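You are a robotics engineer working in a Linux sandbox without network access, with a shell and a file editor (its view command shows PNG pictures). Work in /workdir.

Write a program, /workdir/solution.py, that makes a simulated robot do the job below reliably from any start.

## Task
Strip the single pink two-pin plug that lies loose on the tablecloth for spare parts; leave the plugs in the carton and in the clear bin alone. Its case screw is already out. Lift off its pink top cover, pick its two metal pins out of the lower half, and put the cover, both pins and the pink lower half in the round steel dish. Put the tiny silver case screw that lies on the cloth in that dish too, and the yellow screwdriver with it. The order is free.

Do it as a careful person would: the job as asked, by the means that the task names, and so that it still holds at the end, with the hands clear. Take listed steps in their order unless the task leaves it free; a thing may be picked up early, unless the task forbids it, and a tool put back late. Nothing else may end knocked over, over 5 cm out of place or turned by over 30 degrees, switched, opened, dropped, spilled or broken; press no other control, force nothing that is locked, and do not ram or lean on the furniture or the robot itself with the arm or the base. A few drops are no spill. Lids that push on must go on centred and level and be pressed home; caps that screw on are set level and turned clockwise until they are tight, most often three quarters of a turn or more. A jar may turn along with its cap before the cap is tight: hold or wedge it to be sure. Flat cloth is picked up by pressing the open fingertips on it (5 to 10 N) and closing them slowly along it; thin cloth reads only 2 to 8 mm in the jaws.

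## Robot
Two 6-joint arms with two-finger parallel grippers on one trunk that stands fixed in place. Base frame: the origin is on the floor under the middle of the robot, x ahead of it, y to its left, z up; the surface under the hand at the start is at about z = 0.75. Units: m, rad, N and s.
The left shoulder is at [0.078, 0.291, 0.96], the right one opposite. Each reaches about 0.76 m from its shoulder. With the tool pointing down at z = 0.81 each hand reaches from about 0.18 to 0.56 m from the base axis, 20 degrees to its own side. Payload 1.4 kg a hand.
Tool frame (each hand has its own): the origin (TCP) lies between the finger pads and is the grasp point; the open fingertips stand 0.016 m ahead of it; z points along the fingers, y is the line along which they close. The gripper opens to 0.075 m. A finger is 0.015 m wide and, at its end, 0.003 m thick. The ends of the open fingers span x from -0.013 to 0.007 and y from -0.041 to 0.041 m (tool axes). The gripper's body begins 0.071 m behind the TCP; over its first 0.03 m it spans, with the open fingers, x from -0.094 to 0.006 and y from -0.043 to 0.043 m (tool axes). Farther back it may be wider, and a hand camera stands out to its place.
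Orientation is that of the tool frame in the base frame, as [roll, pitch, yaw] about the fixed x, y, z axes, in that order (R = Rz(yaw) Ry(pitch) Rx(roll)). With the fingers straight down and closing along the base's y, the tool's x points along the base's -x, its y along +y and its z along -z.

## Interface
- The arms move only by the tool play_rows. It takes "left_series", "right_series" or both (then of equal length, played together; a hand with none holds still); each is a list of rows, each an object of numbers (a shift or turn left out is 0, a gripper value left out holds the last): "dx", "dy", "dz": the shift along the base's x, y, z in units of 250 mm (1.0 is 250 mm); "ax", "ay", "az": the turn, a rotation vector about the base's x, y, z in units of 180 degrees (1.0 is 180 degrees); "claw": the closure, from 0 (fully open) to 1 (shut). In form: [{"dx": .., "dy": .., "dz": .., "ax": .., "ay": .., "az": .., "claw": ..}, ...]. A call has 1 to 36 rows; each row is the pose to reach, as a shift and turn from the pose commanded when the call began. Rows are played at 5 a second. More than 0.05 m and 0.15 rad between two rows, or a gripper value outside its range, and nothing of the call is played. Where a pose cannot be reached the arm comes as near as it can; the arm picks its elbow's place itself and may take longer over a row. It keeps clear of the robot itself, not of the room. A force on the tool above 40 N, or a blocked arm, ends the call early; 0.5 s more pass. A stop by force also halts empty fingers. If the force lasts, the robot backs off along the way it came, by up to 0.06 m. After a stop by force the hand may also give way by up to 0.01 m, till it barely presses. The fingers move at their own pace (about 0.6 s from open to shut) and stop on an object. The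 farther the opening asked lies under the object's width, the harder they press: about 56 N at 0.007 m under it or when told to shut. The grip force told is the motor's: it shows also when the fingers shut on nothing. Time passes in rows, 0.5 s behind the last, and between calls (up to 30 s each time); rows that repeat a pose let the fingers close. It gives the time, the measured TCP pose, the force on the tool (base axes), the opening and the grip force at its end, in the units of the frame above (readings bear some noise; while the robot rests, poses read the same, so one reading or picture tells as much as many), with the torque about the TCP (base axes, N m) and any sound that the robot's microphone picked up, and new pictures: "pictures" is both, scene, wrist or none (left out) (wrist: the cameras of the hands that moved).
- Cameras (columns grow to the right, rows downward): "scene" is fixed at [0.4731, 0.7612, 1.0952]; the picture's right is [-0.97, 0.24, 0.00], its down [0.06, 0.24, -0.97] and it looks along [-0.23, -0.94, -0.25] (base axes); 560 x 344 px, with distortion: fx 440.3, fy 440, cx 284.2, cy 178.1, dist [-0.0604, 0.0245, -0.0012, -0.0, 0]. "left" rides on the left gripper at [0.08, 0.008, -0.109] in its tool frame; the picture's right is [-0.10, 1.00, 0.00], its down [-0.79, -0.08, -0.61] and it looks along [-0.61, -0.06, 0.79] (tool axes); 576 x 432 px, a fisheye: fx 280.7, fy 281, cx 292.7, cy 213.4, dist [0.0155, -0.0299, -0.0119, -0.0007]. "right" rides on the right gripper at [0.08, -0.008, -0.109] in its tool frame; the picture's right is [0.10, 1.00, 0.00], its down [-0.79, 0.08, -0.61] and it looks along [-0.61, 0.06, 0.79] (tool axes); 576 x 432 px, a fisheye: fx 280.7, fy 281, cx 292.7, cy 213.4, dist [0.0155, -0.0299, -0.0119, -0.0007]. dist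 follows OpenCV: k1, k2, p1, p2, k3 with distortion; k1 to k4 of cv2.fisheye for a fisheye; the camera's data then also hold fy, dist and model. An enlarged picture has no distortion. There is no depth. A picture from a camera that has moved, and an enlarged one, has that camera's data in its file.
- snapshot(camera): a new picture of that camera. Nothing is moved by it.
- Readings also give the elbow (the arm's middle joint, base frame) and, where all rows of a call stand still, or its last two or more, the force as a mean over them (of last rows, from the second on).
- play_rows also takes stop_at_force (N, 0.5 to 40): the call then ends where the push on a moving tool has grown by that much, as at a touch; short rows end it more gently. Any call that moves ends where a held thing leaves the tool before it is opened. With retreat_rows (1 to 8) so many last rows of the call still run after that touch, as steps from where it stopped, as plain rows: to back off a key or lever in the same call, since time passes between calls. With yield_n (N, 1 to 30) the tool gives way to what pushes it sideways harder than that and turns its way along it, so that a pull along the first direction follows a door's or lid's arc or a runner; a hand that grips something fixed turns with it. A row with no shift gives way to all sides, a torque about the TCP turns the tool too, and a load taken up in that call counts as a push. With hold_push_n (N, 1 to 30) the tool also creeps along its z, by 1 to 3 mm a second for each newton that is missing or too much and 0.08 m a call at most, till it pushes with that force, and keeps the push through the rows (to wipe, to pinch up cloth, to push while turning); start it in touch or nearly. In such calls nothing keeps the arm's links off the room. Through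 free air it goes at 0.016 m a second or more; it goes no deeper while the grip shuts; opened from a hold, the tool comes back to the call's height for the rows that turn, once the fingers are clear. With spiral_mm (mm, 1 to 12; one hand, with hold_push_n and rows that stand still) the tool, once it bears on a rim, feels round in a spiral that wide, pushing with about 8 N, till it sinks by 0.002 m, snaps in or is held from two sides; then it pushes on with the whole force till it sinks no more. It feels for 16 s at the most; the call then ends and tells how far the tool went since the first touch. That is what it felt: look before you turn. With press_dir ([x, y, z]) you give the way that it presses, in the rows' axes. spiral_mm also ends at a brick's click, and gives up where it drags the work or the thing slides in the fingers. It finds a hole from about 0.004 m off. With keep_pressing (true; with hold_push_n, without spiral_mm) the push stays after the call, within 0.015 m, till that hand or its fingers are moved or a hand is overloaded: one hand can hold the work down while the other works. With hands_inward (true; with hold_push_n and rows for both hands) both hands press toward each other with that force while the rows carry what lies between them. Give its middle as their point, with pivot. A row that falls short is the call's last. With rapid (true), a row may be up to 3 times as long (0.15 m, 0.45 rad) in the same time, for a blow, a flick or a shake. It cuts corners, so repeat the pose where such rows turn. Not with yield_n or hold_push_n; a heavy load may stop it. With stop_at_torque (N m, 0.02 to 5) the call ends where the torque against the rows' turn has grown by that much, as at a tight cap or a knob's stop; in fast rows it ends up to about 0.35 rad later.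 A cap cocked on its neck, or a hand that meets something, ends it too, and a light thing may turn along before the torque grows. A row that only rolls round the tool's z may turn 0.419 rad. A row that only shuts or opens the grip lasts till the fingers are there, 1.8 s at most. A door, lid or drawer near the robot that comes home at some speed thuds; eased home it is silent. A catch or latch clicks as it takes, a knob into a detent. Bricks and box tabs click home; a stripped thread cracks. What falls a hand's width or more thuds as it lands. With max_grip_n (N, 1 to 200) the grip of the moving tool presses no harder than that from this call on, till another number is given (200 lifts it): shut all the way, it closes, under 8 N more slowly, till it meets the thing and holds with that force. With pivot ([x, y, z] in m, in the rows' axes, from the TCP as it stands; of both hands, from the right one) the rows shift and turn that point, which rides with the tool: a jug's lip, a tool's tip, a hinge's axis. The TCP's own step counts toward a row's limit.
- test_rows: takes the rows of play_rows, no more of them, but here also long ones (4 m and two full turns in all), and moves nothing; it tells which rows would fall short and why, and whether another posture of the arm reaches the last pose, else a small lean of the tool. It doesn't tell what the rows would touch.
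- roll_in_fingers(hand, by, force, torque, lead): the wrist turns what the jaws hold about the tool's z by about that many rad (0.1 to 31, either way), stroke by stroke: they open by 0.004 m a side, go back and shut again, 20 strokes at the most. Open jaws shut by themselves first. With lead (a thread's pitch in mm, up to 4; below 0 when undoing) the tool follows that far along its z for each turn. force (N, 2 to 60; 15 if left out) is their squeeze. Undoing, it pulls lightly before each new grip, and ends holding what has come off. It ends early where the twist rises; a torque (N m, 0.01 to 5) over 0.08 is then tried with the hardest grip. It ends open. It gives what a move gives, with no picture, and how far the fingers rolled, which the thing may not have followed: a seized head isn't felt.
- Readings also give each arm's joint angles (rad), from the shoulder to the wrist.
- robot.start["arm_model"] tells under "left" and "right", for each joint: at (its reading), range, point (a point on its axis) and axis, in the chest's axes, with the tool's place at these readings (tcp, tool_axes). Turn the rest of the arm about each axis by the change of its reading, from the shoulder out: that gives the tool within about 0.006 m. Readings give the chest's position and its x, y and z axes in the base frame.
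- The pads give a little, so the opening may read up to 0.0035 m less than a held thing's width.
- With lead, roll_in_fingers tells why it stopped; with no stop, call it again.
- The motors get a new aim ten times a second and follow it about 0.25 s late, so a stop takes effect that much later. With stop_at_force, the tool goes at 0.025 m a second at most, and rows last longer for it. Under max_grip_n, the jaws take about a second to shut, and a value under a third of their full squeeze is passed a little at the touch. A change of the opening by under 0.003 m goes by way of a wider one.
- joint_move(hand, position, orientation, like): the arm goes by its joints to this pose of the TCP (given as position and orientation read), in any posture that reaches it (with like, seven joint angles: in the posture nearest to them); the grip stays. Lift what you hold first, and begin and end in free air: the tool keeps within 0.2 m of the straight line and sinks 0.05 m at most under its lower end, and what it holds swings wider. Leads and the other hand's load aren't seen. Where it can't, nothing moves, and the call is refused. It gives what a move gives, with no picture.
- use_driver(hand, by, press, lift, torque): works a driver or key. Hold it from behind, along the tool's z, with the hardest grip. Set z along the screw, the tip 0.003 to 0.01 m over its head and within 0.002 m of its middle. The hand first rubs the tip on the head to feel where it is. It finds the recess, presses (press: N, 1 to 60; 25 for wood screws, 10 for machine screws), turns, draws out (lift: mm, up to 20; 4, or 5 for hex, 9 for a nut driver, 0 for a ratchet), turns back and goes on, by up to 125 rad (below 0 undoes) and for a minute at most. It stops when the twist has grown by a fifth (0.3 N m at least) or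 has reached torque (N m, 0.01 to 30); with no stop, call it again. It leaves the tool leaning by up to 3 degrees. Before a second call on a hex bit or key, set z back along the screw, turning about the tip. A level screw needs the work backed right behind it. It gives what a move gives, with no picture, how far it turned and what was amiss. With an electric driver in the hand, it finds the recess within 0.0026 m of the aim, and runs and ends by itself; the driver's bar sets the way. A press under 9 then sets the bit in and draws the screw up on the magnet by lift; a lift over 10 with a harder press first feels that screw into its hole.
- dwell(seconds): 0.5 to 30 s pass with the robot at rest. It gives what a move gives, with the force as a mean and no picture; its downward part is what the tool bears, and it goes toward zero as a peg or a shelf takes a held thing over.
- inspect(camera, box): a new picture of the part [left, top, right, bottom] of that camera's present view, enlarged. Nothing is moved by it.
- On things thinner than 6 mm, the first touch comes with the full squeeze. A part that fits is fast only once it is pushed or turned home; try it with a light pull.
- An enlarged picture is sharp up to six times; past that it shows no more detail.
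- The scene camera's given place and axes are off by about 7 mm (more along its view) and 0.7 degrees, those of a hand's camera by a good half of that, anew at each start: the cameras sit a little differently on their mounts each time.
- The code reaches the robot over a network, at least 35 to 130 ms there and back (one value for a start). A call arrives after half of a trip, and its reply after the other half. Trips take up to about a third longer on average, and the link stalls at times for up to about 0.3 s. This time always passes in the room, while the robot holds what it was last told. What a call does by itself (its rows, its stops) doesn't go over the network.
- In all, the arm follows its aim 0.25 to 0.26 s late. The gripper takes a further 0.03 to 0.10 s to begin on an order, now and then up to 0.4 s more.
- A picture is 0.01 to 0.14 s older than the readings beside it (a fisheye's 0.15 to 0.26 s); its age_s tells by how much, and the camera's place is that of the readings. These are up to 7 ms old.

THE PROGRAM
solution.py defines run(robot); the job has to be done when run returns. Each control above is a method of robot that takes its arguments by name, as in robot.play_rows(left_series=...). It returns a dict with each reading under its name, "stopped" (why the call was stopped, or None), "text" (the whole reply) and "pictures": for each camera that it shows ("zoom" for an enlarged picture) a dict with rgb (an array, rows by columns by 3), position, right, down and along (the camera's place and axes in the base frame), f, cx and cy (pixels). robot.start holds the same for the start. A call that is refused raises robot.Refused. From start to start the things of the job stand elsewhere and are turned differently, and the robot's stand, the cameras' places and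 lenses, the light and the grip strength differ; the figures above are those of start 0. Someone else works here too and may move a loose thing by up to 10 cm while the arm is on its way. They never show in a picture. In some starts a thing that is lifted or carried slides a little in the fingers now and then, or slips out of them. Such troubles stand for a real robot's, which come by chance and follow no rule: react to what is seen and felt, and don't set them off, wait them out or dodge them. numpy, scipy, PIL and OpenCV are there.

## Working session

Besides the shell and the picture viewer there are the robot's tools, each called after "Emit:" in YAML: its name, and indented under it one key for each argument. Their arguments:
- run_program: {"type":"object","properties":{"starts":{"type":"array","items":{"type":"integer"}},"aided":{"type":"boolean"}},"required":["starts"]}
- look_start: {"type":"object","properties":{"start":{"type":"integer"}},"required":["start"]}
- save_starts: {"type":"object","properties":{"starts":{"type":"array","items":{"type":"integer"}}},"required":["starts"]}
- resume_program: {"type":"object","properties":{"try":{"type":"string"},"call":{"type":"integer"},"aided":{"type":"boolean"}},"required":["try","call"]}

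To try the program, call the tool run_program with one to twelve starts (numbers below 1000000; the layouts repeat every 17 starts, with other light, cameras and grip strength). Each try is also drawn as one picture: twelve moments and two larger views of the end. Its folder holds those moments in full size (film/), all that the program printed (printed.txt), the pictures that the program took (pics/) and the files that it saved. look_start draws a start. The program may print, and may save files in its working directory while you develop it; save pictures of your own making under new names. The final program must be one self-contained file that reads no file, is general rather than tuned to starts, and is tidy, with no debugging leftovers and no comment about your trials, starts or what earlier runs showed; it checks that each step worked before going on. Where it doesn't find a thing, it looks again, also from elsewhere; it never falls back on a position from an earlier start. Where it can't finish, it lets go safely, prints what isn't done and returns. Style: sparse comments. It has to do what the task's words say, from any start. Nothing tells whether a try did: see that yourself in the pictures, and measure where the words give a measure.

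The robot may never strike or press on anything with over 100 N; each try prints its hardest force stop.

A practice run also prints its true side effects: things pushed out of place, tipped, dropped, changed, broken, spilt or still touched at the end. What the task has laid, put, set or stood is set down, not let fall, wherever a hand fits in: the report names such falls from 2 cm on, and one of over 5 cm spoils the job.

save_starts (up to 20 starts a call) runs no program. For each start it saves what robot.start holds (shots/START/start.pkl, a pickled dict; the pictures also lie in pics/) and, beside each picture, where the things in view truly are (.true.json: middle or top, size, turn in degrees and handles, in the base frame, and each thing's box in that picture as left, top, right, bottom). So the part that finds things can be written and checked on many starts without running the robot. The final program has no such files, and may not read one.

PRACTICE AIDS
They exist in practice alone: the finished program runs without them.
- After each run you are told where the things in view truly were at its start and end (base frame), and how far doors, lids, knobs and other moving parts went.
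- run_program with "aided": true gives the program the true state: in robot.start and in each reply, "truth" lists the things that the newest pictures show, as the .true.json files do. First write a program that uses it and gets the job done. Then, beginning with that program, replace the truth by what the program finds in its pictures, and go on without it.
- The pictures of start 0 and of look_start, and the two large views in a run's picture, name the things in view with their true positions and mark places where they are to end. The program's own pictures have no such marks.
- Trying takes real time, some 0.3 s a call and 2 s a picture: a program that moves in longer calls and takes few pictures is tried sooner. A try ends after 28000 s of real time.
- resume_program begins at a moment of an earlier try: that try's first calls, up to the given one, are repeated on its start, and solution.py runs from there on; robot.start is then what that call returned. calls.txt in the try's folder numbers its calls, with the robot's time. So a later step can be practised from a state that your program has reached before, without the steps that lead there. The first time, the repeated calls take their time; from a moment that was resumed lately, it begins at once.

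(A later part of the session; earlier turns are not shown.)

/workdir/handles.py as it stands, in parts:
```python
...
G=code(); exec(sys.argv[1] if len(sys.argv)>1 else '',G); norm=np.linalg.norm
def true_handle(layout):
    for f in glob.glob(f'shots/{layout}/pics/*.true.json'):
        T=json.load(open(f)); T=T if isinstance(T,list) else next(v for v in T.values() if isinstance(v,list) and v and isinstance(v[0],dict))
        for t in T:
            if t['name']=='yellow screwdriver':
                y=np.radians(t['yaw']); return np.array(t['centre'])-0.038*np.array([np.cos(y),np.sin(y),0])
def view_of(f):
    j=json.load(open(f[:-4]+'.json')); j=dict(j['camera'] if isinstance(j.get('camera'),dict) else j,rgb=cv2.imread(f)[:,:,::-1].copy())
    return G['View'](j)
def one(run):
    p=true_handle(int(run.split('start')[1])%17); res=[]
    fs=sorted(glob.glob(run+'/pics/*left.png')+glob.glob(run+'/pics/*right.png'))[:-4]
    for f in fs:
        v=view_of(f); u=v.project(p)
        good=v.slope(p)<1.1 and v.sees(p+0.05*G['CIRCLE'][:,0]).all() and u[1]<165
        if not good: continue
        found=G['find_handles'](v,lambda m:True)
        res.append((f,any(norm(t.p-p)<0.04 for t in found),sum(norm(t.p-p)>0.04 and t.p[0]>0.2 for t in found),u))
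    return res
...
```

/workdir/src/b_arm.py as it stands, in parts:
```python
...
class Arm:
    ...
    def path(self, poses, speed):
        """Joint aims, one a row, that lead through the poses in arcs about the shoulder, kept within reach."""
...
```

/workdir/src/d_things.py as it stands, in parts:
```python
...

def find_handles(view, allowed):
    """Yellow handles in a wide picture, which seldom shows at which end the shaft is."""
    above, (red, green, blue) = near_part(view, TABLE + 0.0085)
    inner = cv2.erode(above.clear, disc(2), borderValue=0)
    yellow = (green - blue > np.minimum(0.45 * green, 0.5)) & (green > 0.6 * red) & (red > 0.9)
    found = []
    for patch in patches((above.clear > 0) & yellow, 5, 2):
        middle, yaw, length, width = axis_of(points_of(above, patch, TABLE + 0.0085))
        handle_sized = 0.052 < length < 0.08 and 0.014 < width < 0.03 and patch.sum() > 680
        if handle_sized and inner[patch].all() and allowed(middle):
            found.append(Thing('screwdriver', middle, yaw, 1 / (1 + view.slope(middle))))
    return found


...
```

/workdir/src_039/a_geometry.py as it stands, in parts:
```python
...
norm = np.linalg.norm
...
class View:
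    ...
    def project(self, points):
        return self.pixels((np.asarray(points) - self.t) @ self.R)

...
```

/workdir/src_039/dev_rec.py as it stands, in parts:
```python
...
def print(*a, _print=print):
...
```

```bash
cd /workdir; for t in 0.5 0.4 0.35 0.3; do sed -i -E "s/np.minimum\(0.45 \* green, [0-9.]+\)/np.minimum(0.45 * green, $t)/" src/d_things.py; echo "== $t"; timeout 130 python3 handles.py; done; sed -i -E "s/np.minimum\(0.45 \* green, [0-9.]+\)/np.minimum(0.45 * green, 0.35)/" src/d_things.py; cat ds.py | head -30
```

```text
== 0.5
277866:4/4 663170:2/2 693710:7/7 785849:2/3 787833:6/6 843833:3/3 892404:2/2+1f 112749:5/7 263308:4/4 265719:2/2 424408:12/12+2f 666529:3/3 669369:4/4 892404:2/2+1f 271165:9/9+3f 377774:2/2 690505:3/3 742204:2/2 823664:2/2 931993:9/9 973433:2/2 185062:2/2 582339:2/2+1f 614025:6/6 630928:3/3 68896:3/3 70789:5/5 938204:8/14
== 0.4
277866:4/4 663170:2/2 693710:7/7 785849:2/3 787833:6/6 843833:3/3 892404:2/2+1f 112749:5/7+2f 263308:4/4 265719:2/2 424408:12/12+2f 666529:3/3 669369:4/4 892404:2/2+1f 271165:9/9+3f 377774:2/2 690505:3/3 742204:2/2 823664:2/2 931993:8/9 973433:2/2 185062:2/2 582339:2/2+1f 614025:6/6 630928:3/3 68896:3/3 70789:5/5 938204:11/14
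== 0.35
277866:4/4 663170:2/2 693710:7/7 785849:2/3 787833:6/6 843833:3/3 892404:2/2+1f 112749:5/7+2f 263308:4/4 265719:2/2 424408:12/12+2f 666529:3/3 669369:4/4 892404:2/2+1f 271165:9/9+3f 377774:2/2 690505:3/3 742204:2/2 823664:2/2 931993:8/9 973433:2/2 185062:2/2 582339:2/2+1f 614025:6/6 630928:2/3 68896:3/3 70789:5/5 938204:12/14
== 0.3
277866:4/4 663170:2/2 693710:7/7 785849:2/3+1f 787833:6/6 843833:3/3 892404:2/2+1f 112749:5/7+2f 263308:4/4 265719:2/2 424408:12/12+2f 666529:2/3 669369:4/4 892404:2/2+1f 271165:9/9+3f 377774:2/2 690505:3/3 742204:2/2 823664:2/2 931993:8/9 973433:2/2 185062:2/2 582339:2/2+1f 614025:6/6 630928:2/3 68896:3/3 70789:5/5 938204:13/14+1f
"""Offline data set: views of a recorded run with their truth."""
import pickle, glob, os, cv2, numpy as np
from replay import source, tile, save
from pv import files_by_call
np.set_printoptions(precision=3,suppress=True,linewidth=200,legacy='1.25')
LOG=[]
def code(verbose=False):
    G={'debug':(lambda *a:print('   ',*a)) if verbose else (lambda *a:LOG.append(a))}; exec(source(),G); return G
def load(run,G,calls=None):
    run=run if os.path.isdir(run) else glob.glob(f'runs/*{run}')[-1]
    d=pickle.load(open(run+'/log.pkl','rb')); F=files_by_call(run); views=[]
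    for k,x in enumerate(d['views']):
        v=G['View'].__new__(G['View']); v.__dict__.update(x); v.cache={}
        c=v.call
        if v.dist is not None and not any(f.endswith(f'_{v.arm}.png') for f in F.get(c,[])): 
            c=0 if k<2 else max(i for i in F if i<=c and any(f.endswith(f'_{v.arm}.png') for f in F[i]))
        if calls is not None and c not in calls: continue
        cam=v.arm if v.dist is not None else 'zoom'
        v.file=[f for f in F[c] if f.endswith(f'_{cam}.png')][0]
        v.rgb=cv2.imread(v.file)[:,:,::-1].copy(); v.clear=cv2.imdecode(v.clear,0); v.call=c; v.k=k
        v.truth=d['log'][c][2].get('truth') or []; v.args=d['log'][c][1]
        views.append(v)
    return d,views
RUNS=sorted(glob.glob('runs/015_*')+glob.glob('runs/016_*'),key=lambda r:int(r.split('start')[1]))
SCREWS={}
def truths(d):
    T={}
    for _,_,r in d['log']:
        for t in r.get('truth') or []:
            if 'centre' in t: T[t['name'],tuple(np.round(t['centre'],2))]=t
```

```bash
cd /workdir; cat src/b_arm.py
```

```text
JOINTS = [0, 1, 3, 4, 5, 6]
FULL_OPEN = 0.075
TIP = np.array([-0.001, 0.0, 0.016])
# Error model: joint offsets, sag per N m, turn and shift of the shoulder and of the camera's mount.
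ERROR_MEAN = np.r_[0, 0.012, 0, 0, 0, 0, 0, 0.0005, 0.0005, 0.008, 0.04, 0,
                   0, -0.018, 0, 0, 0, 0, np.zeros(6)]
ERROR_SPREAD = np.r_[0.02, 0.01, 0.01, 0.05, 0.02, 0.05, 1e-6, 0.001, 0.001, 0.01, 0.015, 1e-6,
                     0.01, 0.01, 0.01, 0.002, 0.002, 0.003, [0.008] * 3, [0.005] * 3]
LINK_MASS = np.array([0, 1.3, 1.0, 0.45, 0.4, 0.6])
# A finger's height above its end, front, back and thickness; and its outline as the hand's camera sees it.
FINGER = np.array([(0, 5.5, -5, 3), (13.5, 7, -17.5, 5), (25, 8.5, -25, 7), (48, 11, -42, 18),
                   (64, 11, -90, 26), (87, 11, -90, 26)]) * 1e-3
FINGER_EDGES = trace(np.array([(-24.6, 0, -26.3), (-17.2, 0, -14.8), (-4.8, 0, -1.3), (5.5, 0, -1.3),
                               (5.5, 2.9, -0.5), (8.5, 4.8, -25.3)]) * 1e-3, 0.001)


class Arm:
    """One arm's kinematics. Its poses are those of the point midway between the fingertips' ends."""

    def __init__(self, start, name):
        self.name, self.side = name, 1 if name == 'left' else -1
        model, chest = start['arm_model'][name], np.array(start['chest axes']).T
        self.zero = np.array(model['at'])[JOINTS]
        self.limits = np.array(model['range'])[JOINTS].T
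        self.points = np.array(model['point'])[JOINTS] @ chest.T + start['chest position']
        self.axes = np.array(model['axis'])[JOINTS] @ chest.T
        self.axes /= norm(self.axes, axis=1, keepdims=True)
        self.tcp = chest @ model['tcp'] + start['chest position']
        self.tool = Rotation.from_matrix(chest @ np.array(model['tool_axes']).T).as_matrix()
        self.shoulder = self.points[0]
        self.errors = ERROR_MEAN.copy()
        self.drift = np.eye(3), np.zeros(3)
        self.sightings = []
        self.read(start)
        self.aim = self.q.copy()
        self.opening, self.least_room, self.least_bend = FULL_OPEN, 0.25, 0.65
        self.least_width = 0.0
        self.measured = self.astray = False
        self.wide = self.load = None
        p, R = self.chain(self.q)[:2]
        view = View(start['pictures'][name])
        self.mount = R.T @ view.R, R.T @ (view.t - p)
        self.tip_in_camera = self.mount[0].T @ (TIP - self.mount[1])

    def read(self, reply):
        p = np.array(reply[self.name + '_position'])
        R = Rotation.from_euler('xyz', reply[self.name + '_orientation']).as_matrix()
        seed = np.array(reply[self.name + '_joint angles'])[JOINTS]
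        self.q = self.solve(p, R, seed, self.chain, margin=-0.05)[0]
        self.width = reply[self.name + '_gripper_width']

    def chain(self, q):
        """The tool's pose as the motors reckon it, and the joints' points and axes."""
        R, t = np.broadcast_to(np.eye(3), q.shape[:-1] + (3, 3)), 0.0
        points, axes = [], []
        for i, (point, axis) in enumerate(zip(self.points, self.axes)):
            points.append(R @ point + t)
            axes.append(R @ axis)
            R = R @ turn((q[..., i, None] - self.zero[i]) * axis)
            t = points[-1] - R @ point
        return R @ self.tcp + t, R @ self.tool, np.stack(points, -2), np.stack(axes, -2)

    def gravity(self, q):
        _, R, points, axes = self.chain(q)
        ends = np.concatenate([points[..., 1:, :], points[..., 5:, :] + 0.08 * R[..., None, :, 2]], -2)
        lever = (points + ends)[..., None, :, :] / 2 - points[..., :, None, :]
        moment = (np.triu(np.ones((6, 6)))[..., None] * LINK_MASS[:, None] * lever).sum(-2)
        return (np.cross(moment, -9.81 * UP) * axes).sum(-1)

    def modelled_camera(self, q, e):
        p, R, points, axes = self.chain(q + e[:6] + e[6:12] * self.gravity(q))
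        lean = turn(e[12:15])
        p, R = self.shoulder + e[15:18] + (p - self.shoulder) @ lean.T, lean @ R
        return p + R @ (self.mount[1] + e[21:24]), R @ self.mount[0] @ turn(e[18:21]), points, axes

    def camera(self, q):
        t, R, points, axes = self.modelled_camera(q, self.errors)
        return t + self.drift[1], self.drift[0] @ R, points, axes

    def tip(self, q):
        t, R, points, axes = self.camera(q)
        return t + R @ self.tip_in_camera, R @ self.mount[0].T, points, axes

    @property
    def pose(self):
        return self.tip(self.q)[:2]

    @property
    def holding(self):
        return self.opening == 0 and self.width > self.least_width

    @staticmethod
    def jacobian(p, points, axes):
        return np.swapaxes(np.concatenate([np.cross(axes, p[..., None, :] - points), axes], -1), -1, -2)

    def solve(self, p, R, q, forward, margin):
        for _ in range(16):
            at, axes_at, points, axes = forward(q)
            error = np.concatenate([p - at, 0.3 * turn_between(axes_at, R)], -1)
            if np.abs(error).max() < 1e-5:
                break
            J = self.jacobian(at, points, axes) * np.r_[1, 1, 1, 0.3, 0.3, 0.3][:, None]
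            Jt = np.swapaxes(J, -1, -2)
            step = np.linalg.solve(Jt @ J + 1e-5 * np.eye(6), Jt @ error[..., None])[..., 0]
            step /= np.maximum(1, np.abs(step).max(-1, keepdims=True) / 0.4)
            q = np.clip(q + step, self.limits[0] + margin, self.limits[1] - margin)
        return q, np.abs(error).max(-1) < 3e-4

    def bearing(self, p):
        return np.arctan2(p[..., 1] - self.shoulder[1], p[..., 0] - self.shoulder[0])

    def radius(self, p):
        return norm(np.asarray(p)[..., :2] - self.shoulder[:2], axis=-1)

    def reach(self, p, R):
        """Joint angles for these fingertip poses, and the room left there: 1 is ample, under 0 is out of reach."""
        bearing = self.bearing(p)
        twist = wrap(angles_of(R)[..., 0] - bearing)
        seed = np.stack(np.broadcast_arrays(bearing * self.axes[0, 2], 0.8, 1.3, 1.0, 1.57,
                                            twist * self.axes[5, 2] / abs(self.axes[5, 2])), -1)
        q, ok = self.solve(p, R, seed, self.tip, margin=0.02)
        tool, axes, points, _ = self.chain(q)
        wrist, camera = points[..., 3, :], tool + axes @ self.mount[1]
        shoulder = np.minimum(self.radius(camera) - 0.093, self.radius(p) - 0.12)
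        trunk = np.interp(np.abs(wrist[..., 1]), (0.1, 0.15, 0.2, 0.25), (0.26, 0.235, 0.235, 0.1))
        to_limits = np.minimum(q - self.limits[0], self.limits[1] - q).min(-1)
        # Near a straight elbow, small joint torques read as large forces, which stop the arm.
        room = np.min([(wrist[..., 0] - trunk) / 0.04, shoulder / 0.04, (q[..., 2] - self.least_bend) / 0.22,
                       (2.6 - q[..., 2]) / 0.3, (q[..., 3] - 0.1) / 0.1, (to_limits - 0.02) / 0.16], 0)
        return q, np.where(ok, np.minimum(room, 1), -1)

    def misfit(self, e, gauge=lambda t, R: (t, R)):
        """How far the error model e is from where the camera was seen to be, and from the usual."""
        q, t, R = (np.array(x) for x in zip(*self.sightings))
        t, R = gauge(t, R)
        t0, R0 = self.modelled_camera(q, e)[:2]
        return np.r_[(t - t0).ravel() / 0.0005, turn_between(R0, R).ravel() / 0.002,
                     (e - ERROR_MEAN) / ERROR_SPREAD]

    def learn(self, view):
        self.sightings = self.sightings[:8] + self.sightings[8:][-25:] + [(self.q, view.t, view.R)]
        self.errors = least_squares(self.misfit, self.errors, x_scale=ERROR_SPREAD, loss='soft_l1',
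                                    f_scale=2, max_nfev=5).x
        t, R = self.modelled_camera(self.q, self.errors)[:2]
        self.drift = view.R @ R.T, view.t - t

    def path(self, poses, speed):
        """Joint aims, one a row, that lead through the poses in arcs about the shoulder, kept within reach."""
        def polar(p, R):
            yaw, pitch, roll = angles_of(R)
            return np.r_[self.radius(p), self.bearing(p), p[2], wrap(yaw - self.bearing(p)), pitch, roll]

        at, stations = polar(*self.pose), []
        for pose in poses:
            to = polar(*pose)
            d = to - at
            n = int(max(norm(d[:3] * [1, max(at[0], to[0]), 1]) / speed,
                        norm([d[1] + d[3], d[4], d[5]]) / min(0.11, 5 * speed))) + 1
            stations.extend(at + d * np.arange(1, n + 1)[:, None] / n)
            at = to
        aims = [self.aim]
        for r, bearing, z, twist, pitch, roll in stations:
            for detours in (np.zeros(1), span(0.1, 0.003)):
                p = self.shoulder * [1, 1, 0] + (r + detours)[:, None] * heading(bearing) + z * UP
                q, room = self.reach(p, np.tile(attitude(twist + bearing, pitch, roll), (len(p), 1, 1)))
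                if room.max() > 0.1:
                    break
            q = q[np.argmin(np.abs(detours) + 0.05 * (room <= 0.1) + 0.1 * (room < 0))]
            (p0, p1), (R0, R1) = self.chain(np.array([aims[-1], q]))[:2]
            if norm(p1 - p0) > 0.2:
                raise Trouble(f'the {self.name} arm cannot go there')
            n = int(max(norm(p1 - p0) / 0.046, norm(turn_between(R0, R1)) / 0.135)) + 1
            aims.extend(np.linspace(aims[-1], q, n + 1)[1:])
        return aims[1:]

    def lead(self):
        """How far the commanded place lies from where the tool has got to."""
        return self.chain(self.aim)[0] - self.chain(self.q)[0]

    def shifted_aim(self, shift):
        p, R = self.chain(self.aim)[:2]
        return self.solve(p + shift, R, self.aim, self.chain, margin=0.005)[0]

    def rows(self, aims, opening):
        p0, R0 = self.chain(self.aim)[:2]
        p, R = self.chain(np.array(aims))[:2]
        values = np.c_[(p - p0) / 0.25, turn_between(R0, R) / np.pi]
        rows = [dict(zip(('dx', 'dy', 'dz', 'ax', 'ay', 'az'), map(float, v))) for v in values]
        return [dict(row, claw=float(1 - opening / FULL_OPEN)) for row in rows]

    def measure_fingers(self, views):
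        """Finds the open fingertips in enlarged pictures of each, which shows how the camera sits."""
        ahead = self.tip_in_camera / norm(self.tip_in_camera)
        lines = [(FINGER_EDGES + [0, FULL_OPEN / 2, 0]) * [1, s, 1] @ self.mount[0] for s in (-1, 1)]

        def tips(x):
            return self.tip_in_camera + x[..., :3] * [1, 1, 0] + x[..., 2:3] * ahead

        def score(x, soft):
            spin = turn(-x[:, 3:] * ahead)[:, None]
            return np.mean([view.edge_match(view.pixels(line @ spin + tips(x)[:, None, None]), soft).mean(1)
                            for view, line in zip(views, lines)], 0)

        guesses = grid(span(0.014, 0.0008), span(0.014, 0.0008), span(0.016, 0.003), [0.0])
        top, x = best_of(score, guesses, [0.0008, 0.0008, 0.003, 0.01], 5)
        debug('fingers', self.name, round(top, 2), x * 1000)
        if top > 0.25:
            self.tip_in_camera, self.measured = tips(x), True


def finger_points(heights, side, opening):
    """Points on a finger at these heights above its end, in the fingertip frame."""
    front, back, thick = (np.interp(heights, FINGER[:, 0], column) for column in FINGER[:, 1:].T)
    return np.concatenate([np.c_[x, side * (opening / 2 + y), -np.asarray(heights)]
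                           for x in (front, (front + back) / 2, back) for y in (0 * thick, thick)])


def hand_points(opening):
    heights = np.r_[np.arange(0, 0.048, 0.004), 0.055, 0.064]
    body = grid((0.008, -0.04, -0.094), (-0.045, 0, 0.045), [-0.087])
    camera = grid((0.055, 0.1), (-0.03, 0.03), [-0.105])
    return np.r_[finger_points(heights, -1, opening), finger_points(heights, 1, opening), body, camera]
```

```bash
cd /workdir; sed -i -E "s/np.minimum\(0.45 \* green, [0-9.]+\)/np.minimum(0.45 * green, 0.4)/" src/d_things.py; cat > /tmp/fp.py <<'EOF'
import sys; sys.path.insert(0,'/workdir'); sys.argv=sys.argv[:1]
from handles import *
ims=[]
for s in ('112749','424408','271165','582339'):
    run=glob.glob(f'runs/03[6-9]_*start{s}')[0]; p=true_handle(int(s)%17)
    for f in sorted(glob.glob(run+'/pics/*left.png')+glob.glob(run+'/pics/*right.png'))[:16]:
        v=view_of(f)
        for t in G['find_handles'](v,lambda m:True):
            if norm(t.p-p)>0.04 and t.p[0]>0.2:
                print(s,f.split('/')[-1],t.p,p,t.score if hasattr(t,'score') else '')
                im=v.rgb[:,:,::-1].copy(); cv2.circle(im,tuple(int(x) for x in v.project(t.p)),14,(0,0,255),1); cv2.putText(im,s,(5,20),0,0.6,(0,0,255),2); ims.append(im)
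ims=ims[::max(1,len(ims)//6)][:6]
while len(ims)%3: ims.append(0*ims[0])
cv2.imwrite('/tmp/fp_handles.png',np.vstack([np.hstack(ims[i:i+3]) for i in range(0,len(ims),3)]))
EOF
python3 /tmp/fp.py; cat src/g_job.py
```

```text
112749 000_right.png [0.636 0.006 0.75 ] [0.336 0.2   0.759] 0.4404970568034795
112749 005_right.png [0.636 0.006 0.75 ] [0.336 0.2   0.759] 0.44049052867999994
424408 015_left.png [0.679 0.026 0.75 ] [0.385 0.112 0.759] 0.3847740211227824
424408 030_right.png [ 0.671 -0.283  0.75 ] [0.385 0.112 0.759] 0.36162329584938196
271165 015_left.png [0.651 0.03  0.75 ] [0.441 0.083 0.759] 0.40640538875755894
582339 015_left.png [0.718 0.036 0.75 ] [0.426 0.258 0.759] 0.3582064488510447
582339 021_right.png [ 0.723 -0.26   0.75 ] [0.426 0.258 0.759] 0.4560953221108688
# What goes in the dish, in order: the places for each kind, along and across the screwdriver's lane.
SEATS = {'screw': [(0.019, 0.0)], 'pin': [(0.03, 0.017), (0.03, -0.017)],
         'shell': [(-0.009, 0.031), (-0.009, -0.031)], 'screwdriver': [(0.0, 0.0)]}
NAMES = {'screw': ['the case screw'], 'pin': ['one pin', 'a second pin'],
         'shell': ['the cover', 'the lower half'], 'screwdriver': ['the screwdriver']}
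SMALL = {'pin', 'screw'}
IN_DISH = {'screw': ['upright screw', 'screw'], 'pin': ['pin', 'flat pin'], 'shell': ['shell'],
           'screwdriver': ['leaning screwdriver']}
# The kinds to put away, and the searches (reach, twist of the hand) for what is lacking. Later rounds
# take what the cover held in, and find what lay hidden against other things.
ROUNDS = [(['screw', 'pin', 'shell'], [(0.15, 0.0), (0.3, 1.0)]),
          (list(SEATS), [(0.38, -1.0)]), (list(SEATS), [(0.2, 0.5)])]
MIDDLE = np.array([0.4, 0.0, TABLE])
FAULTS = (Trouble, ValueError, IndexError, cv2.error)


def count(things, kind):
    return sum((thing.kind == kind) * (1 + (thing.shape == 'plug')) for thing in things)


def well_seen(view, points, margin):
    """Which of the points the view shows from a good angle, with this much room about them."""
    d = (points - view.t) @ view.R
    seen = (view.slope(points) < 0.95) & (d[:, 2] > 0.7 * norm(d, axis=1))
    return np.all([seen & view.sees(points + margin * heading(a)) for a in np.arange(6.0)], 0)


class Job:
    def __init__(self, robot):
        self.rig = Rig(robot)
        self.dish, self.dish_lost = MIDDLE, True
        self.lane, self.held, self.lost = 0.0, None, None
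        self.lying, self.stored, self.failed, self.plugs = [], [], [], []
        self.leads = dict.fromkeys(SEATS, MIDDLE)
        self.plug_odds = 1.15
        self.cover_lift = 0.0

    def on_cloth(self, p):
        """Whether places are on the open cloth and in reach, not in the dish or in a box."""
        around = p[..., None, :] + grid(span(0.04, 0.01), span(0.04, 0.01), [0.0])
        from_dish = norm((p - self.dish)[..., :2], axis=-1)
        free = (on_map(self.rig.bare, around).mean(-1) > 0.4) | ((from_dish < 0.13) & (on_map(self.rig.table, p) > 0))
        return free & (from_dish > RIM_RADIUS) & (np.min([arm.radius(p) for arm in self.rig.arms], 0) < 0.67)

    def unseen(self, kinds):
        return {kind for kind in kinds if count(self.lying + self.stored, kind) < len(SEATS[kind])}

    def known(self, thing):
        near = 0.006 if thing.shape == 'seated pin' else 0.012
        return [old for old in self.lying if old.kind == thing.kind and norm(old.p - thing.p) < near]

    def holder(self, thing):
        """The plug or lower half in which the thing sits, or None."""
        shells = [old for old in self.lying if old.kind == 'shell' and norm(old.p - thing.p) < 0.02]
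        return shells[0] if shells and thing.shape == 'seated pin' else None

    def free(self, thing):
        """A seated pin waits for the cover to come off, and the lower half for its pins to come out."""
        first = {'seated pin': 'plug', 'shell': 'seated pin'}.get(thing.shape)
        return not any(other.shape == first and norm(other.p - thing.p) < 0.02 for other in self.lying)

    def note(self, thing):
        """Keeps the newest sightings, no more of them than there are such things."""
        debug('noted', thing.shape, thing.p, round(np.degrees(thing.yaw)), round(thing.score, 2))
        self.lying = [old for old in self.lying if old not in self.known(thing)] + [thing]
        self.plugs += [thing] * (thing.shape == 'plug')
        while count(self.lying + self.stored, thing.kind) > len(SEATS[thing.kind]):
            self.lying.remove(next(old for old in self.lying if old.kind == thing.kind))

    def hide_known(self, view, base=TABLE):
        """Leaves only the free part of the cloth, or of the dish's floor, to be looked at."""
        if base == TABLE:
            view.hide(dish_points(self.dish))
        else:
            for radius, z in ((FLOOR_RADIUS - 0.002, FLOOR), (RIM_RADIUS - 0.006, RIM)):
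                view.clear &= view.covered(self.dish + radius * CIRCLE[:, 0] + (z - TABLE) * UP)
        for thing in self.stored + [thing for thing in self.lying if thing.kind not in SMALL or self.holder(thing)]:
            for points in thing.boxes(0.003):
                view.hide(points)
        return view

    def plausible(self, thing):
        """False off the cloth, where tries keep failing, and for the screw-like nut from under the plug."""
        nut = thing.kind == 'screw' and any(norm(thing.p - plug.p) < 0.014 for plug in self.plugs)
        failures = sum(norm(thing.p - old.p) < 0.005 for old in self.failed)
        return self.on_cloth(thing.p) and failures < 3 and not nut

    # Moving about

    def rise(self, arm):
        p, R = arm.pose
        high = cruising(p, R, arm.load)
        return [(high, R)] if high[2] > p[2] + 0.006 else []

    def park(self, arm):
        rest = hand_pose(arm, *PARK)
        if norm(arm.pose[0] - rest[0]) > 0.03:
            self.rig.move(arm, *self.rise(arm), rest, speed=0.04)

    def travel(self, arm, p, R, dip=0.0):
        """Goes up and across to over the pose, and then down by the dip, with the other hand out of the way."""
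        self.park(self.rig.other(arm))
        over = np.maximum(p, cruising(p, R, arm.load))
        self.rig.move(arm, *self.rise(arm), (over, R), (np.maximum(p, over - dip * UP), R))

    def look_over(self, point, twist=0.0):
        """Takes a picture from over the point; gives the arm that did, or None if neither gets there."""
        cluttered = point[0] > 0.3 and not on_map(self.rig.table, point + 0.07 * CIRCLE[:, 0]).all()
        plan = plan_look(self.rig.arms, point, CRUISE + (0.07 if cluttered else 0.002), twist)
        if plan is None:
            return None
        arm, p, R = plan
        debug('look over', point, arm.name, p, np.degrees(angles_of(R)).round())
        arm.opening = FULL_OPEN
        self.travel(arm, p, R)
        self.rig.extend_map(self.rig.look(arm))
        return arm

    # Finding things

    def follow_dish(self, views, around=None, reach=0.14):
        """Finds the dish anew in the pictures, near its last place or the given one; False if they do not show it."""
        dish = find_dish(views, self.dish if around is None else around, reach)
        if dish is not None:
            for thing in self.stored:
                thing.p = thing.p + dish - self.dish
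            self.dish, self.dish_lost = dish, False
        return dish is not None

    def seek_dish(self):
        places = MIDDLE + grid(span(0.15, 0.14), span(0.46, 0.15), [0.0])
        for place in [self.dish, *places[np.argsort(norm(places - self.dish, axis=1))]]:
            arm = self.look_over(place)
            if arm is not None and self.follow_dish([arm.wide], place):
                return
        raise Trouble('the dish is not to be found')

    def large_guesses(self, view, kind):
        return {'shell': find_shells, 'screwdriver': find_handles}[kind](view, self.on_cloth)

    def close_view(self, arm, guess):
        """What enlarged pictures show at the guessed thing's place; None stands for nothing."""
        def zoom(half, along=0.0):
            return self.rig.zoom(arm, guess.p + along * heading(guess.yaw) + 0.5 * guess.height * UP, half)

        guess = self.holder(guess) or guess
        if guess.kind in SMALL:
            return find_small(self.hide_known(zoom(0.04)))
        if guess.kind == 'shell':
            apart = any(old.shape == 'shell' and norm(old.p - guess.p) > 0.015 for old in self.lying + self.stored)
            view = zoom(0.045)
            shell = fit_shell(view, guess, 0 if apart else self.plug_odds)
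            return [] if shell is None else [shell, *find_seated_pins(view, shell)]
        return [find_shaft(zoom(0.04, 0.06), guess) or find_shaft(zoom(0.04, -0.06), guess)]

    def confirm(self, arm, guess):
        """Notes what a close view shows of the guessed thing, and gives that."""
        seen = [thing for thing in self.close_view(arm, guess) if thing is not None and self.plausible(thing)]
        for thing in seen:
            self.note(thing)
        return seen

    def note_large(self, arm):
        """Takes in the large things that the last look shows in new places."""
        for kind in ('shell', 'screwdriver'):
            if count(self.stored, kind) < len(SEATS[kind]):
                for guess in self.large_guesses(self.hide_known(arm.wide), kind):
                    if not self.known(guess) and arm.wide.slope(guess.p) < 1.2:
                        self.confirm(arm, guess)

    def scan(self, arm, cells, kinds):
        """Goes over what the last look shows of the cells, tile by tile; gives those that are dealt with."""
        todo, done, tried = well_seen(self.hide_known(arm.wide), cells, 0.012), np.zeros(len(cells), bool), []
        while todo.sum() > 3 and self.unseen(kinds):
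            middle = cells[todo & (norm(cells - cells[todo][0], axis=1) < 0.11)].mean(0)
            tile = self.hide_known(self.rig.zoom(arm, middle, 0.1))
            seen = todo & well_seen(tile, cells, 0.012)
            for spot, whole in sharp_spots(tile):
                point, _, length, width = axis_of(points_of(tile, spot, TABLE + 0.005))
                new = all(thing.distance(point) > 0.006 for thing in self.lying + tried)
                if new and length < 0.045 and width < 0.03 and self.on_cloth(point) and self.unseen(kinds):
                    tried.append(Thing('upright screw', point, 0.0))
                    if not self.confirm(arm, tried[-1]) and not whole:
                        seen &= norm(cells - point, axis=1) > 0.025
            done |= seen
            todo &= ~seen & (norm(cells - middle, axis=1) > 0.04) & (norm(cells - cells[todo][0], axis=1) > 0.01)
        return done

    def search(self, kinds, around, reach, twist=0.0):
        """Looks over the cloth, from the given point outwards, till the things of these kinds are found."""
        cells = grid(np.arange(0.12, 0.75, 0.015), span(0.7, 0.015), [TABLE])
        distance = norm((cells - around)[:, :2], axis=1)
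        cells = cells[np.argsort(distance)[:(distance < reach).sum()]]
        while self.unseen(kinds):
            keep = self.on_cloth(cells) & (norm(cells - self.dish, axis=1) > RIM_RADIUS + 0.015)
            for thing in self.lying:
                keep &= thing.distance(cells) > 0.018
            cells = cells[keep]
            if not len(cells):
                break
            near = norm(cells - cells[0], axis=1)
            arm, done = self.look_over((cells[near < 0.09].mean(0) + cells[0]) / 2, twist), near < 0.03
            if arm is not None:
                self.note_large(arm)
                small = self.unseen(kinds) & SMALL
                done |= self.scan(arm, cells, kinds) if small else well_seen(arm.wide, cells, 0.035)
            cells = cells[~done]
            if not len(cells):
                break

    def search_dish(self, kind):
        """Looks in the dish for a thing of this kind that was not set down there; True if there is one."""
        for twist in (0.0, 1.3, -1.3):
            arm = self.look_over(self.dish, twist)
            if arm is not None and self.follow_dish([arm.wide]):
                view = self.hide_known(self.rig.zoom(arm, self.dish + (FLOOR - TABLE) * UP, 0.07), FLOOR)
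                thing = find_in_dish(view, IN_DISH[kind])
                if thing is not None:
                    print(f'the {kind} was found in the dish')
                    self.stored.append(thing)
                    return True
        return False

    def seek_lost(self):
        """Looks for a thing that has got away from the fingers."""
        kind, self.lost = self.lost, None
        if norm((self.leads[kind] - self.dish)[:2]) > RIM_RADIUS + 0.04 or not self.search_dish(kind):
            self.search([kind], self.leads[kind], 0.13)

    def find(self, kind, searches):
        """A thing of this kind that is still to be put in the dish, or None."""
        for reach, twist in searches:
            if not count(self.lying, kind):
                self.search([kind], self.leads[kind], reach, twist)
        return next((thing for thing in self.lying[::-1] if thing.kind == kind and self.free(thing)), None)

    # Handling things

    def others(self, thing):
        return [other for other in self.lying + self.stored if other is not thing]

    def plan_take(self, thing):
        grip = plan_grip(self.rig.arms, thing, self.others(thing), self.dish)
        if grip is None:
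            self.lying.remove(thing)
            raise Trouble(f'the {thing.kind} is out of reach')
        return grip

    def see_again(self, arm, thing):
        """The thing as the last look shows it, or as it shows from other sides if it is hidden in that."""
        self.lying.remove(thing)
        sure = LEAST_SCORE[thing.kind] + 0.04 * (thing.kind in SMALL)
        for twist in (0.0, 1.3, -1.3, None):
            self.follow_dish([arm.wide])
            self.note_large(arm)
            seen = self.known(thing) or [new for new in self.confirm(arm, thing) if new.kind == thing.kind]
            seen = [new for new in seen if new in self.lying and new.score > sure]
            if seen:
                return min(seen, key=lambda new: norm(new.p - thing.p))
            if twist is None or self.hide_known(arm.wide).sees(thing.boxes(0.003)[0]).all():
                self.leads[thing.kind] = thing.p
                raise Trouble(f'the {thing.kind} is not where it was')
            arm = self.look_over(thing.p, twist) or arm

    def approach(self, thing):
        """Hovers over the thing till a picture bears the plan out."""
        for _ in range(4):
            grip = self.plan_take(thing)
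            grip.arm.opening = FULL_OPEN
            self.travel(grip.arm, grip.p, grip.R)
            self.rig.look(grip.arm)
            before, thing = thing, self.see_again(grip.arm, thing)
            debug('seen', thing.shape, (thing.p - before.p) * 1000, round(np.degrees(wrap(thing.yaw - before.yaw))))
            if not self.free(thing):
                raise Trouble(f'the {thing.kind} is not free yet')
            if norm(thing.p - before.p) < 0.015:
                return thing, self.plan_take(thing)
        raise Trouble(f'there is no steady view of the {thing.kind}')

    def take(self, thing, grip):
        arm, rig = grip.arm, self.rig
        whole = thing.shape == 'plug'
        p, R = grip.p + whole * self.cover_lift * UP, grip.R
        # A blade is too thin to show in the width of the jaws; pictures tell whether it came along.
        arm.opening, arm.least_width = grip.opening, -np.inf if thing.shape == 'seated pin' else 0.0013
        self.travel(arm, p, R)
        rig.move(arm, (p + 0.02 * UP, R), (p + 0.008 * UP, R), speed=0.012)
        rig.look(arm)
        rig.move(arm, (p + 0.002 * UP, R), speed=0.004)
        self.lying.remove(thing)
        self.lost, self.leads[thing.kind] = thing.kind, thing.p
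        jump = 0.0
        for _ in range(3):
            if arm.opening == 0:
                rig.grip(arm, grip.opening)
            if not rig.settle(arm, p - 0.7 * jump * UP, 0.0007 if whole or thing.kind in SMALL else 0.001):
                arm.astray = True
                raise Trouble(f'the fingers do not get to the {thing.kind}')
            before = arm.pose[0]
            rig.grip(arm, 0.0, max_grip_n=GRIPS[thing.shape][-1])
            grip.p, grip.R = arm.pose
            jump = grip.p[2] - before[2]
            debug('closed', round(arm.width * 1000, 1), 'off', (grip.p - p) * 1000)
            if not whole or abs(grip.p[2] - p[2]) < 0.0014:
                break
        if not arm.holding or abs(arm.width - grip.width + 0.001) > 0.004:
            self.plug_odds *= 0.85 if whole else 1
            raise Trouble(f'the fingers missed the {thing.kind}')
        lower = Thing('shell', thing.p, thing.yaw) if whole else self.holder(thing)
        self.lying += [lower] * whole
        self.hold(Thing('shell', thing.p, thing.yaw, base=TABLE + 0.008) if whole else thing, grip)
        rig.move(arm, (grip.p + 0.02 * UP, grip.R), speed=0.008)
        rig.move(arm, *self.rise(arm), speed=0.015)
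        debug('lifted', round(arm.width * 1000, 1))
        if not arm.holding:
            raise Trouble(f'the {thing.kind} has left the fingers')
        if lower is not None:
            self.check_parted(thing, grip, lower)

    def check_parted(self, thing, grip, lower):
        """Makes sure that the cover or a pin has come away from the lower half."""
        whole = thing.shape == 'plug'
        if not stands_out(self.rig.look(grip.arm), lower):
            self.lying.remove(lower)
            self.hold(thing if whole else lower, grip)
            self.cover_lift += 0.001 * whole
            raise Trouble('the lower half came up too')
        seen = [] if whole else self.confirm(grip.arm, lower)
        if any(norm((pin.p - seen[0].p) @ seen[0].R - (thing.p - lower.p) @ lower.R) < 0.006 for pin in seen[1:]):
            grip.arm.load = self.held = None
            raise Trouble('the pin has stayed in the lower half')

    def hold(self, thing, grip):
        grip.arm.load, self.held, self.lost = (thing.points(0.006) - grip.p) @ grip.R, (thing, grip), None

    def plan_into_dish(self, thing, grip):
        """The best way to set the held thing in the dish; None if the other arm had better take it over."""
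        seats = self.dish + np.c_[SEATS[thing.kind], np.zeros(len(SEATS[thing.kind]))] @ turn(-self.lane * UP)
        for other in self.stored:
            if other.kind == thing.kind:
                seats = np.delete(seats, np.argmin(other.distance(seats)), 0)
        spots = grid(span(0.038, 0.002), span(0.038, 0.002), [FLOOR - TABLE])

        def spot_cost(points):
            middle = (points.min(1) + points.max(1))[:, :2] / 2
            cost = norm(middle[:, None] - seats[:, :2], axis=2).min(1) / 0.012
            cost += np.maximum(norm(middle - self.dish[:2], axis=1) - 0.034, 0) / 0.001
            in_lane = np.maximum(0.016 - np.abs((points - self.dish) @ heading(self.lane + np.pi / 2)).min(1), 0)
            return cost + (thing.kind == 'shell') * in_lane / 0.005

        spots = self.dish + spots[norm(spots[:, :2], axis=1) < 0.038]
        place = plan_release(grip, thing, self.lying + self.stored, self.dish, spots, spot_cost)
        nearer = self.rig.other(grip.arm).radius(self.dish) < grip.arm.radius(self.dish) - 0.03
        return None if place is None or (place.cost > 13 and nearer) else place

    def choose_lane(self):
        """Keeps the line free along which the screwdriver is likely to be laid in the dish."""
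        self.lane = self.nearer_arm().bearing(self.dish)
        for thing in [thing for thing in self.lying if thing.kind == 'screwdriver']:
            grip = plan_grip(self.rig.arms, thing, self.others(thing), self.dish)
            place = grip and self.plan_into_dish(thing, grip)
            if place is not None:
                self.lane = thing.carried(grip, place.p, place.R, FLOOR).yaw

    def nearer_arm(self):
        return min(self.rig.arms, key=lambda arm: arm.radius(self.dish))

    def plan_onto_cloth(self, thing, grip, taker):
        """A place on the bare cloth from which the taker can well pick the thing up."""
        free = cv2.erode(self.rig.bare, disc(0.02 / CELL)) & (relief(self.lying, self.dish, 0.035) <= TABLE)
        spots = grid(np.arange(0.2, 0.55, 0.004), span(0.45, 0.004), [TABLE])
        spots = spots[(on_map(free, spots) > 0) & (taker.radius(spots) < 0.54) & (grip.arm.radius(spots) < 0.6)]

        def spot_cost(points):
            crowded = 5 * (on_map(free, points) == 0).mean(1) + 20 * (on_map(self.rig.table, points) == 0).any(1)
            held = points[:, :len(points[0]) // 2].mean(1)
            awkward = np.maximum(taker.radius(held) - 0.42, 0) / 0.04 + np.maximum(0.32 - held[:, 0], 0) / 0.03
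            return crowded + awkward + norm(held - thing.p, axis=1) / 0.2

        return plan_release(grip, thing, self.lying + self.stored, self.dish, spots, spot_cost) if len(spots) else None

    def set_down(self, place, base):
        """Lowers the held thing from over the place and lets it go; gives it as it then lies."""
        (thing, grip), arm, rig = self.held, place.arm, self.rig
        rig.move(arm, (place.p + 0.012 * UP, place.R), speed=0.012)
        rig.move(arm, (place.p + 0.003 * UP, place.R), speed=0.005)
        rig.settle(arm, place.p, 0.0012)
        debug('letting go', round(arm.width * 1000, 1))
        if not arm.holding:
            raise Trouble(f'the {thing.kind} has left the fingers')
        p, R = arm.pose
        left = thing.carried(grip, p, R, base)
        (self.stored if base == FLOOR else self.lying).append(left)
        arm.load = self.held = None
        rig.grip(arm, arm.width + 0.009)
        rig.move(arm, (p + 0.015 * UP, R), speed=0.008)
        rig.move(arm, *self.rise(arm), speed=0.02)
        return left

    def set_on_cloth(self, taker):
        thing, grip = self.held
        for _ in range(3):
            dish, place = self.dish, self.plan_onto_cloth(thing, grip, taker) or grip
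            self.travel(grip.arm, place.p, place.R)
            self.follow_dish([self.rig.look(grip.arm)])
            if norm(self.dish - dish) < 0.01:
                break
        self.set_down(place, TABLE)

    def deliver(self):
        """Sets the held thing in the dish, or where the other arm can reach it."""
        thing, grip = self.held
        arm, rig = grip.arm, self.rig
        for _ in range(4):
            dish, place = self.dish, self.plan_into_dish(thing, grip)
            if place is None:
                return self.set_on_cloth(self.nearer_arm())
            self.travel(arm, place.p, place.R, dip=0.024)
            if not self.follow_dish([rig.look(arm)]):
                self.travel(arm, arm.pose[0] + 0.07 * UP - 0.04 * heading(arm.bearing(dish)), place.R)
                if not self.follow_dish([rig.look(arm)]):
                    self.dish_lost = True
                    break
                if norm(self.dish - dish) < 0.004:
                    self.travel(arm, place.p, place.R, dip=0.024)
                    rig.look(arm)
            if norm(self.dish - dish) < 0.004:
                place.p = place.p + self.dish - dish
                return self.check_stored(arm, self.set_down(place, FLOOR))
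        raise Trouble('the dish is not where it was')

    def check_stored(self, arm, thing):
        self.follow_dish([self.rig.look(arm)])
        if not lies_there(self.rig.zoom(arm, thing.p + 0.004 * UP, 0.04), thing, self.stored[:-1]):
            self.lost, self.leads[thing.kind] = thing.kind, self.stored.pop().p
            raise Trouble(f'the {thing.kind} is not to be seen in the dish')

    def recover(self):
        """Gets the hands empty and up; what they still hold is set down first."""
        rig = self.rig
        for arm in rig.arms:
            if arm.load is not None and not arm.holding:
                self.lost = self.held[0].kind
                self.leads[self.lost] = arm.pose[0]
                arm.load = self.held = None
            if arm.opening == 0 and arm.load is None:
                rig.grip(arm, max(arm.width, 0) + 0.012)
            rig.move(arm, *self.rise(arm), speed=0.015)
            if arm.astray:
                rig.regain(arm)
        if self.held is not None:
            self.set_on_cloth(self.held[1].arm)

    def put_away(self, kind, searches):
        self.failed = []
        for _ in range(3 * len(SEATS[kind]) + 3):
            thing = None
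            try:
                self.recover()
                if self.dish_lost:
                    self.seek_dish()
                if self.lost is not None:
                    self.seek_lost()
                thing = self.find(kind, searches)
                if thing is not None:
                    self.take(*self.approach(thing))
                    self.deliver()
                elif not self.unseen([kind]) or not self.search_dish(kind):
                    return
            except FAULTS as fault:
                print(fault)
                self.failed += [thing] * (thing is not None)

    def get_bearings(self):
        """Maps the cloth and finds the dish and the things."""
        rig = self.rig
        if rig.table is None:
            rig.survey(SURVEY)
        if self.dish_lost and not self.follow_dish(rig.views[:8], reach=0.45):
            self.seek_dish()
        for kind in ('screwdriver', 'shell'):
            guesses = [guess for view in rig.views for guess in self.large_guesses(view, kind)]
            if guesses:
                self.leads[kind] = max(guesses, key=lambda guess: guess.score).p
            self.find(kind, [(0.3, 0.0), (0.8, 1.0)])
        places = {thing.kind: thing.p for thing in self.lying}
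        self.leads.update(dict.fromkeys(SMALL, places.get('shell', MIDDLE)))
        self.search(SMALL, self.leads['pin'], 0.3)
        self.choose_lane()

    def withdraw(self):
        for arm in self.rig.arms:
            self.park(arm)

    def let_go(self):
        """The last resort: lowers what is still held straight down and opens the hand."""
        grip = self.held[1]
        p, R = grip.arm.pose
        heights = relief(self.lying + self.stored, self.dish, 0.005)
        p[2] = touch_height(heights, np.r_[grip.arm.load, hand_points(grip.opening)], p, R)
        self.set_down(Hold(0, grip.arm, p, R, grip.width, grip.opening), TABLE)

    def attempt(self, *steps):
        for _ in range(3):
            try:
                for step in steps:
                    step()
                return True
            except FAULTS as fault:
                print(fault)
        return False

    def do(self):
        if self.attempt(self.recover, self.get_bearings):
            for kinds, searches in ROUNDS:
                for kind in kinds:
                    self.put_away(kind, searches)
        if not self.attempt(self.recover, self.withdraw) and self.held is not None:
            self.attempt(self.let_go)
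            self.attempt(self.recover, self.withdraw)

    def report(self):
        missing = [name for kind, names in NAMES.items() for name in names[count(self.stored, kind):]]
        return 'Not seen in the dish: ' + ', '.join(missing) if missing else 'Everything is in the dish.'


def run(robot):
    job = Job(robot)
    job.do()
    print(job.report())
```

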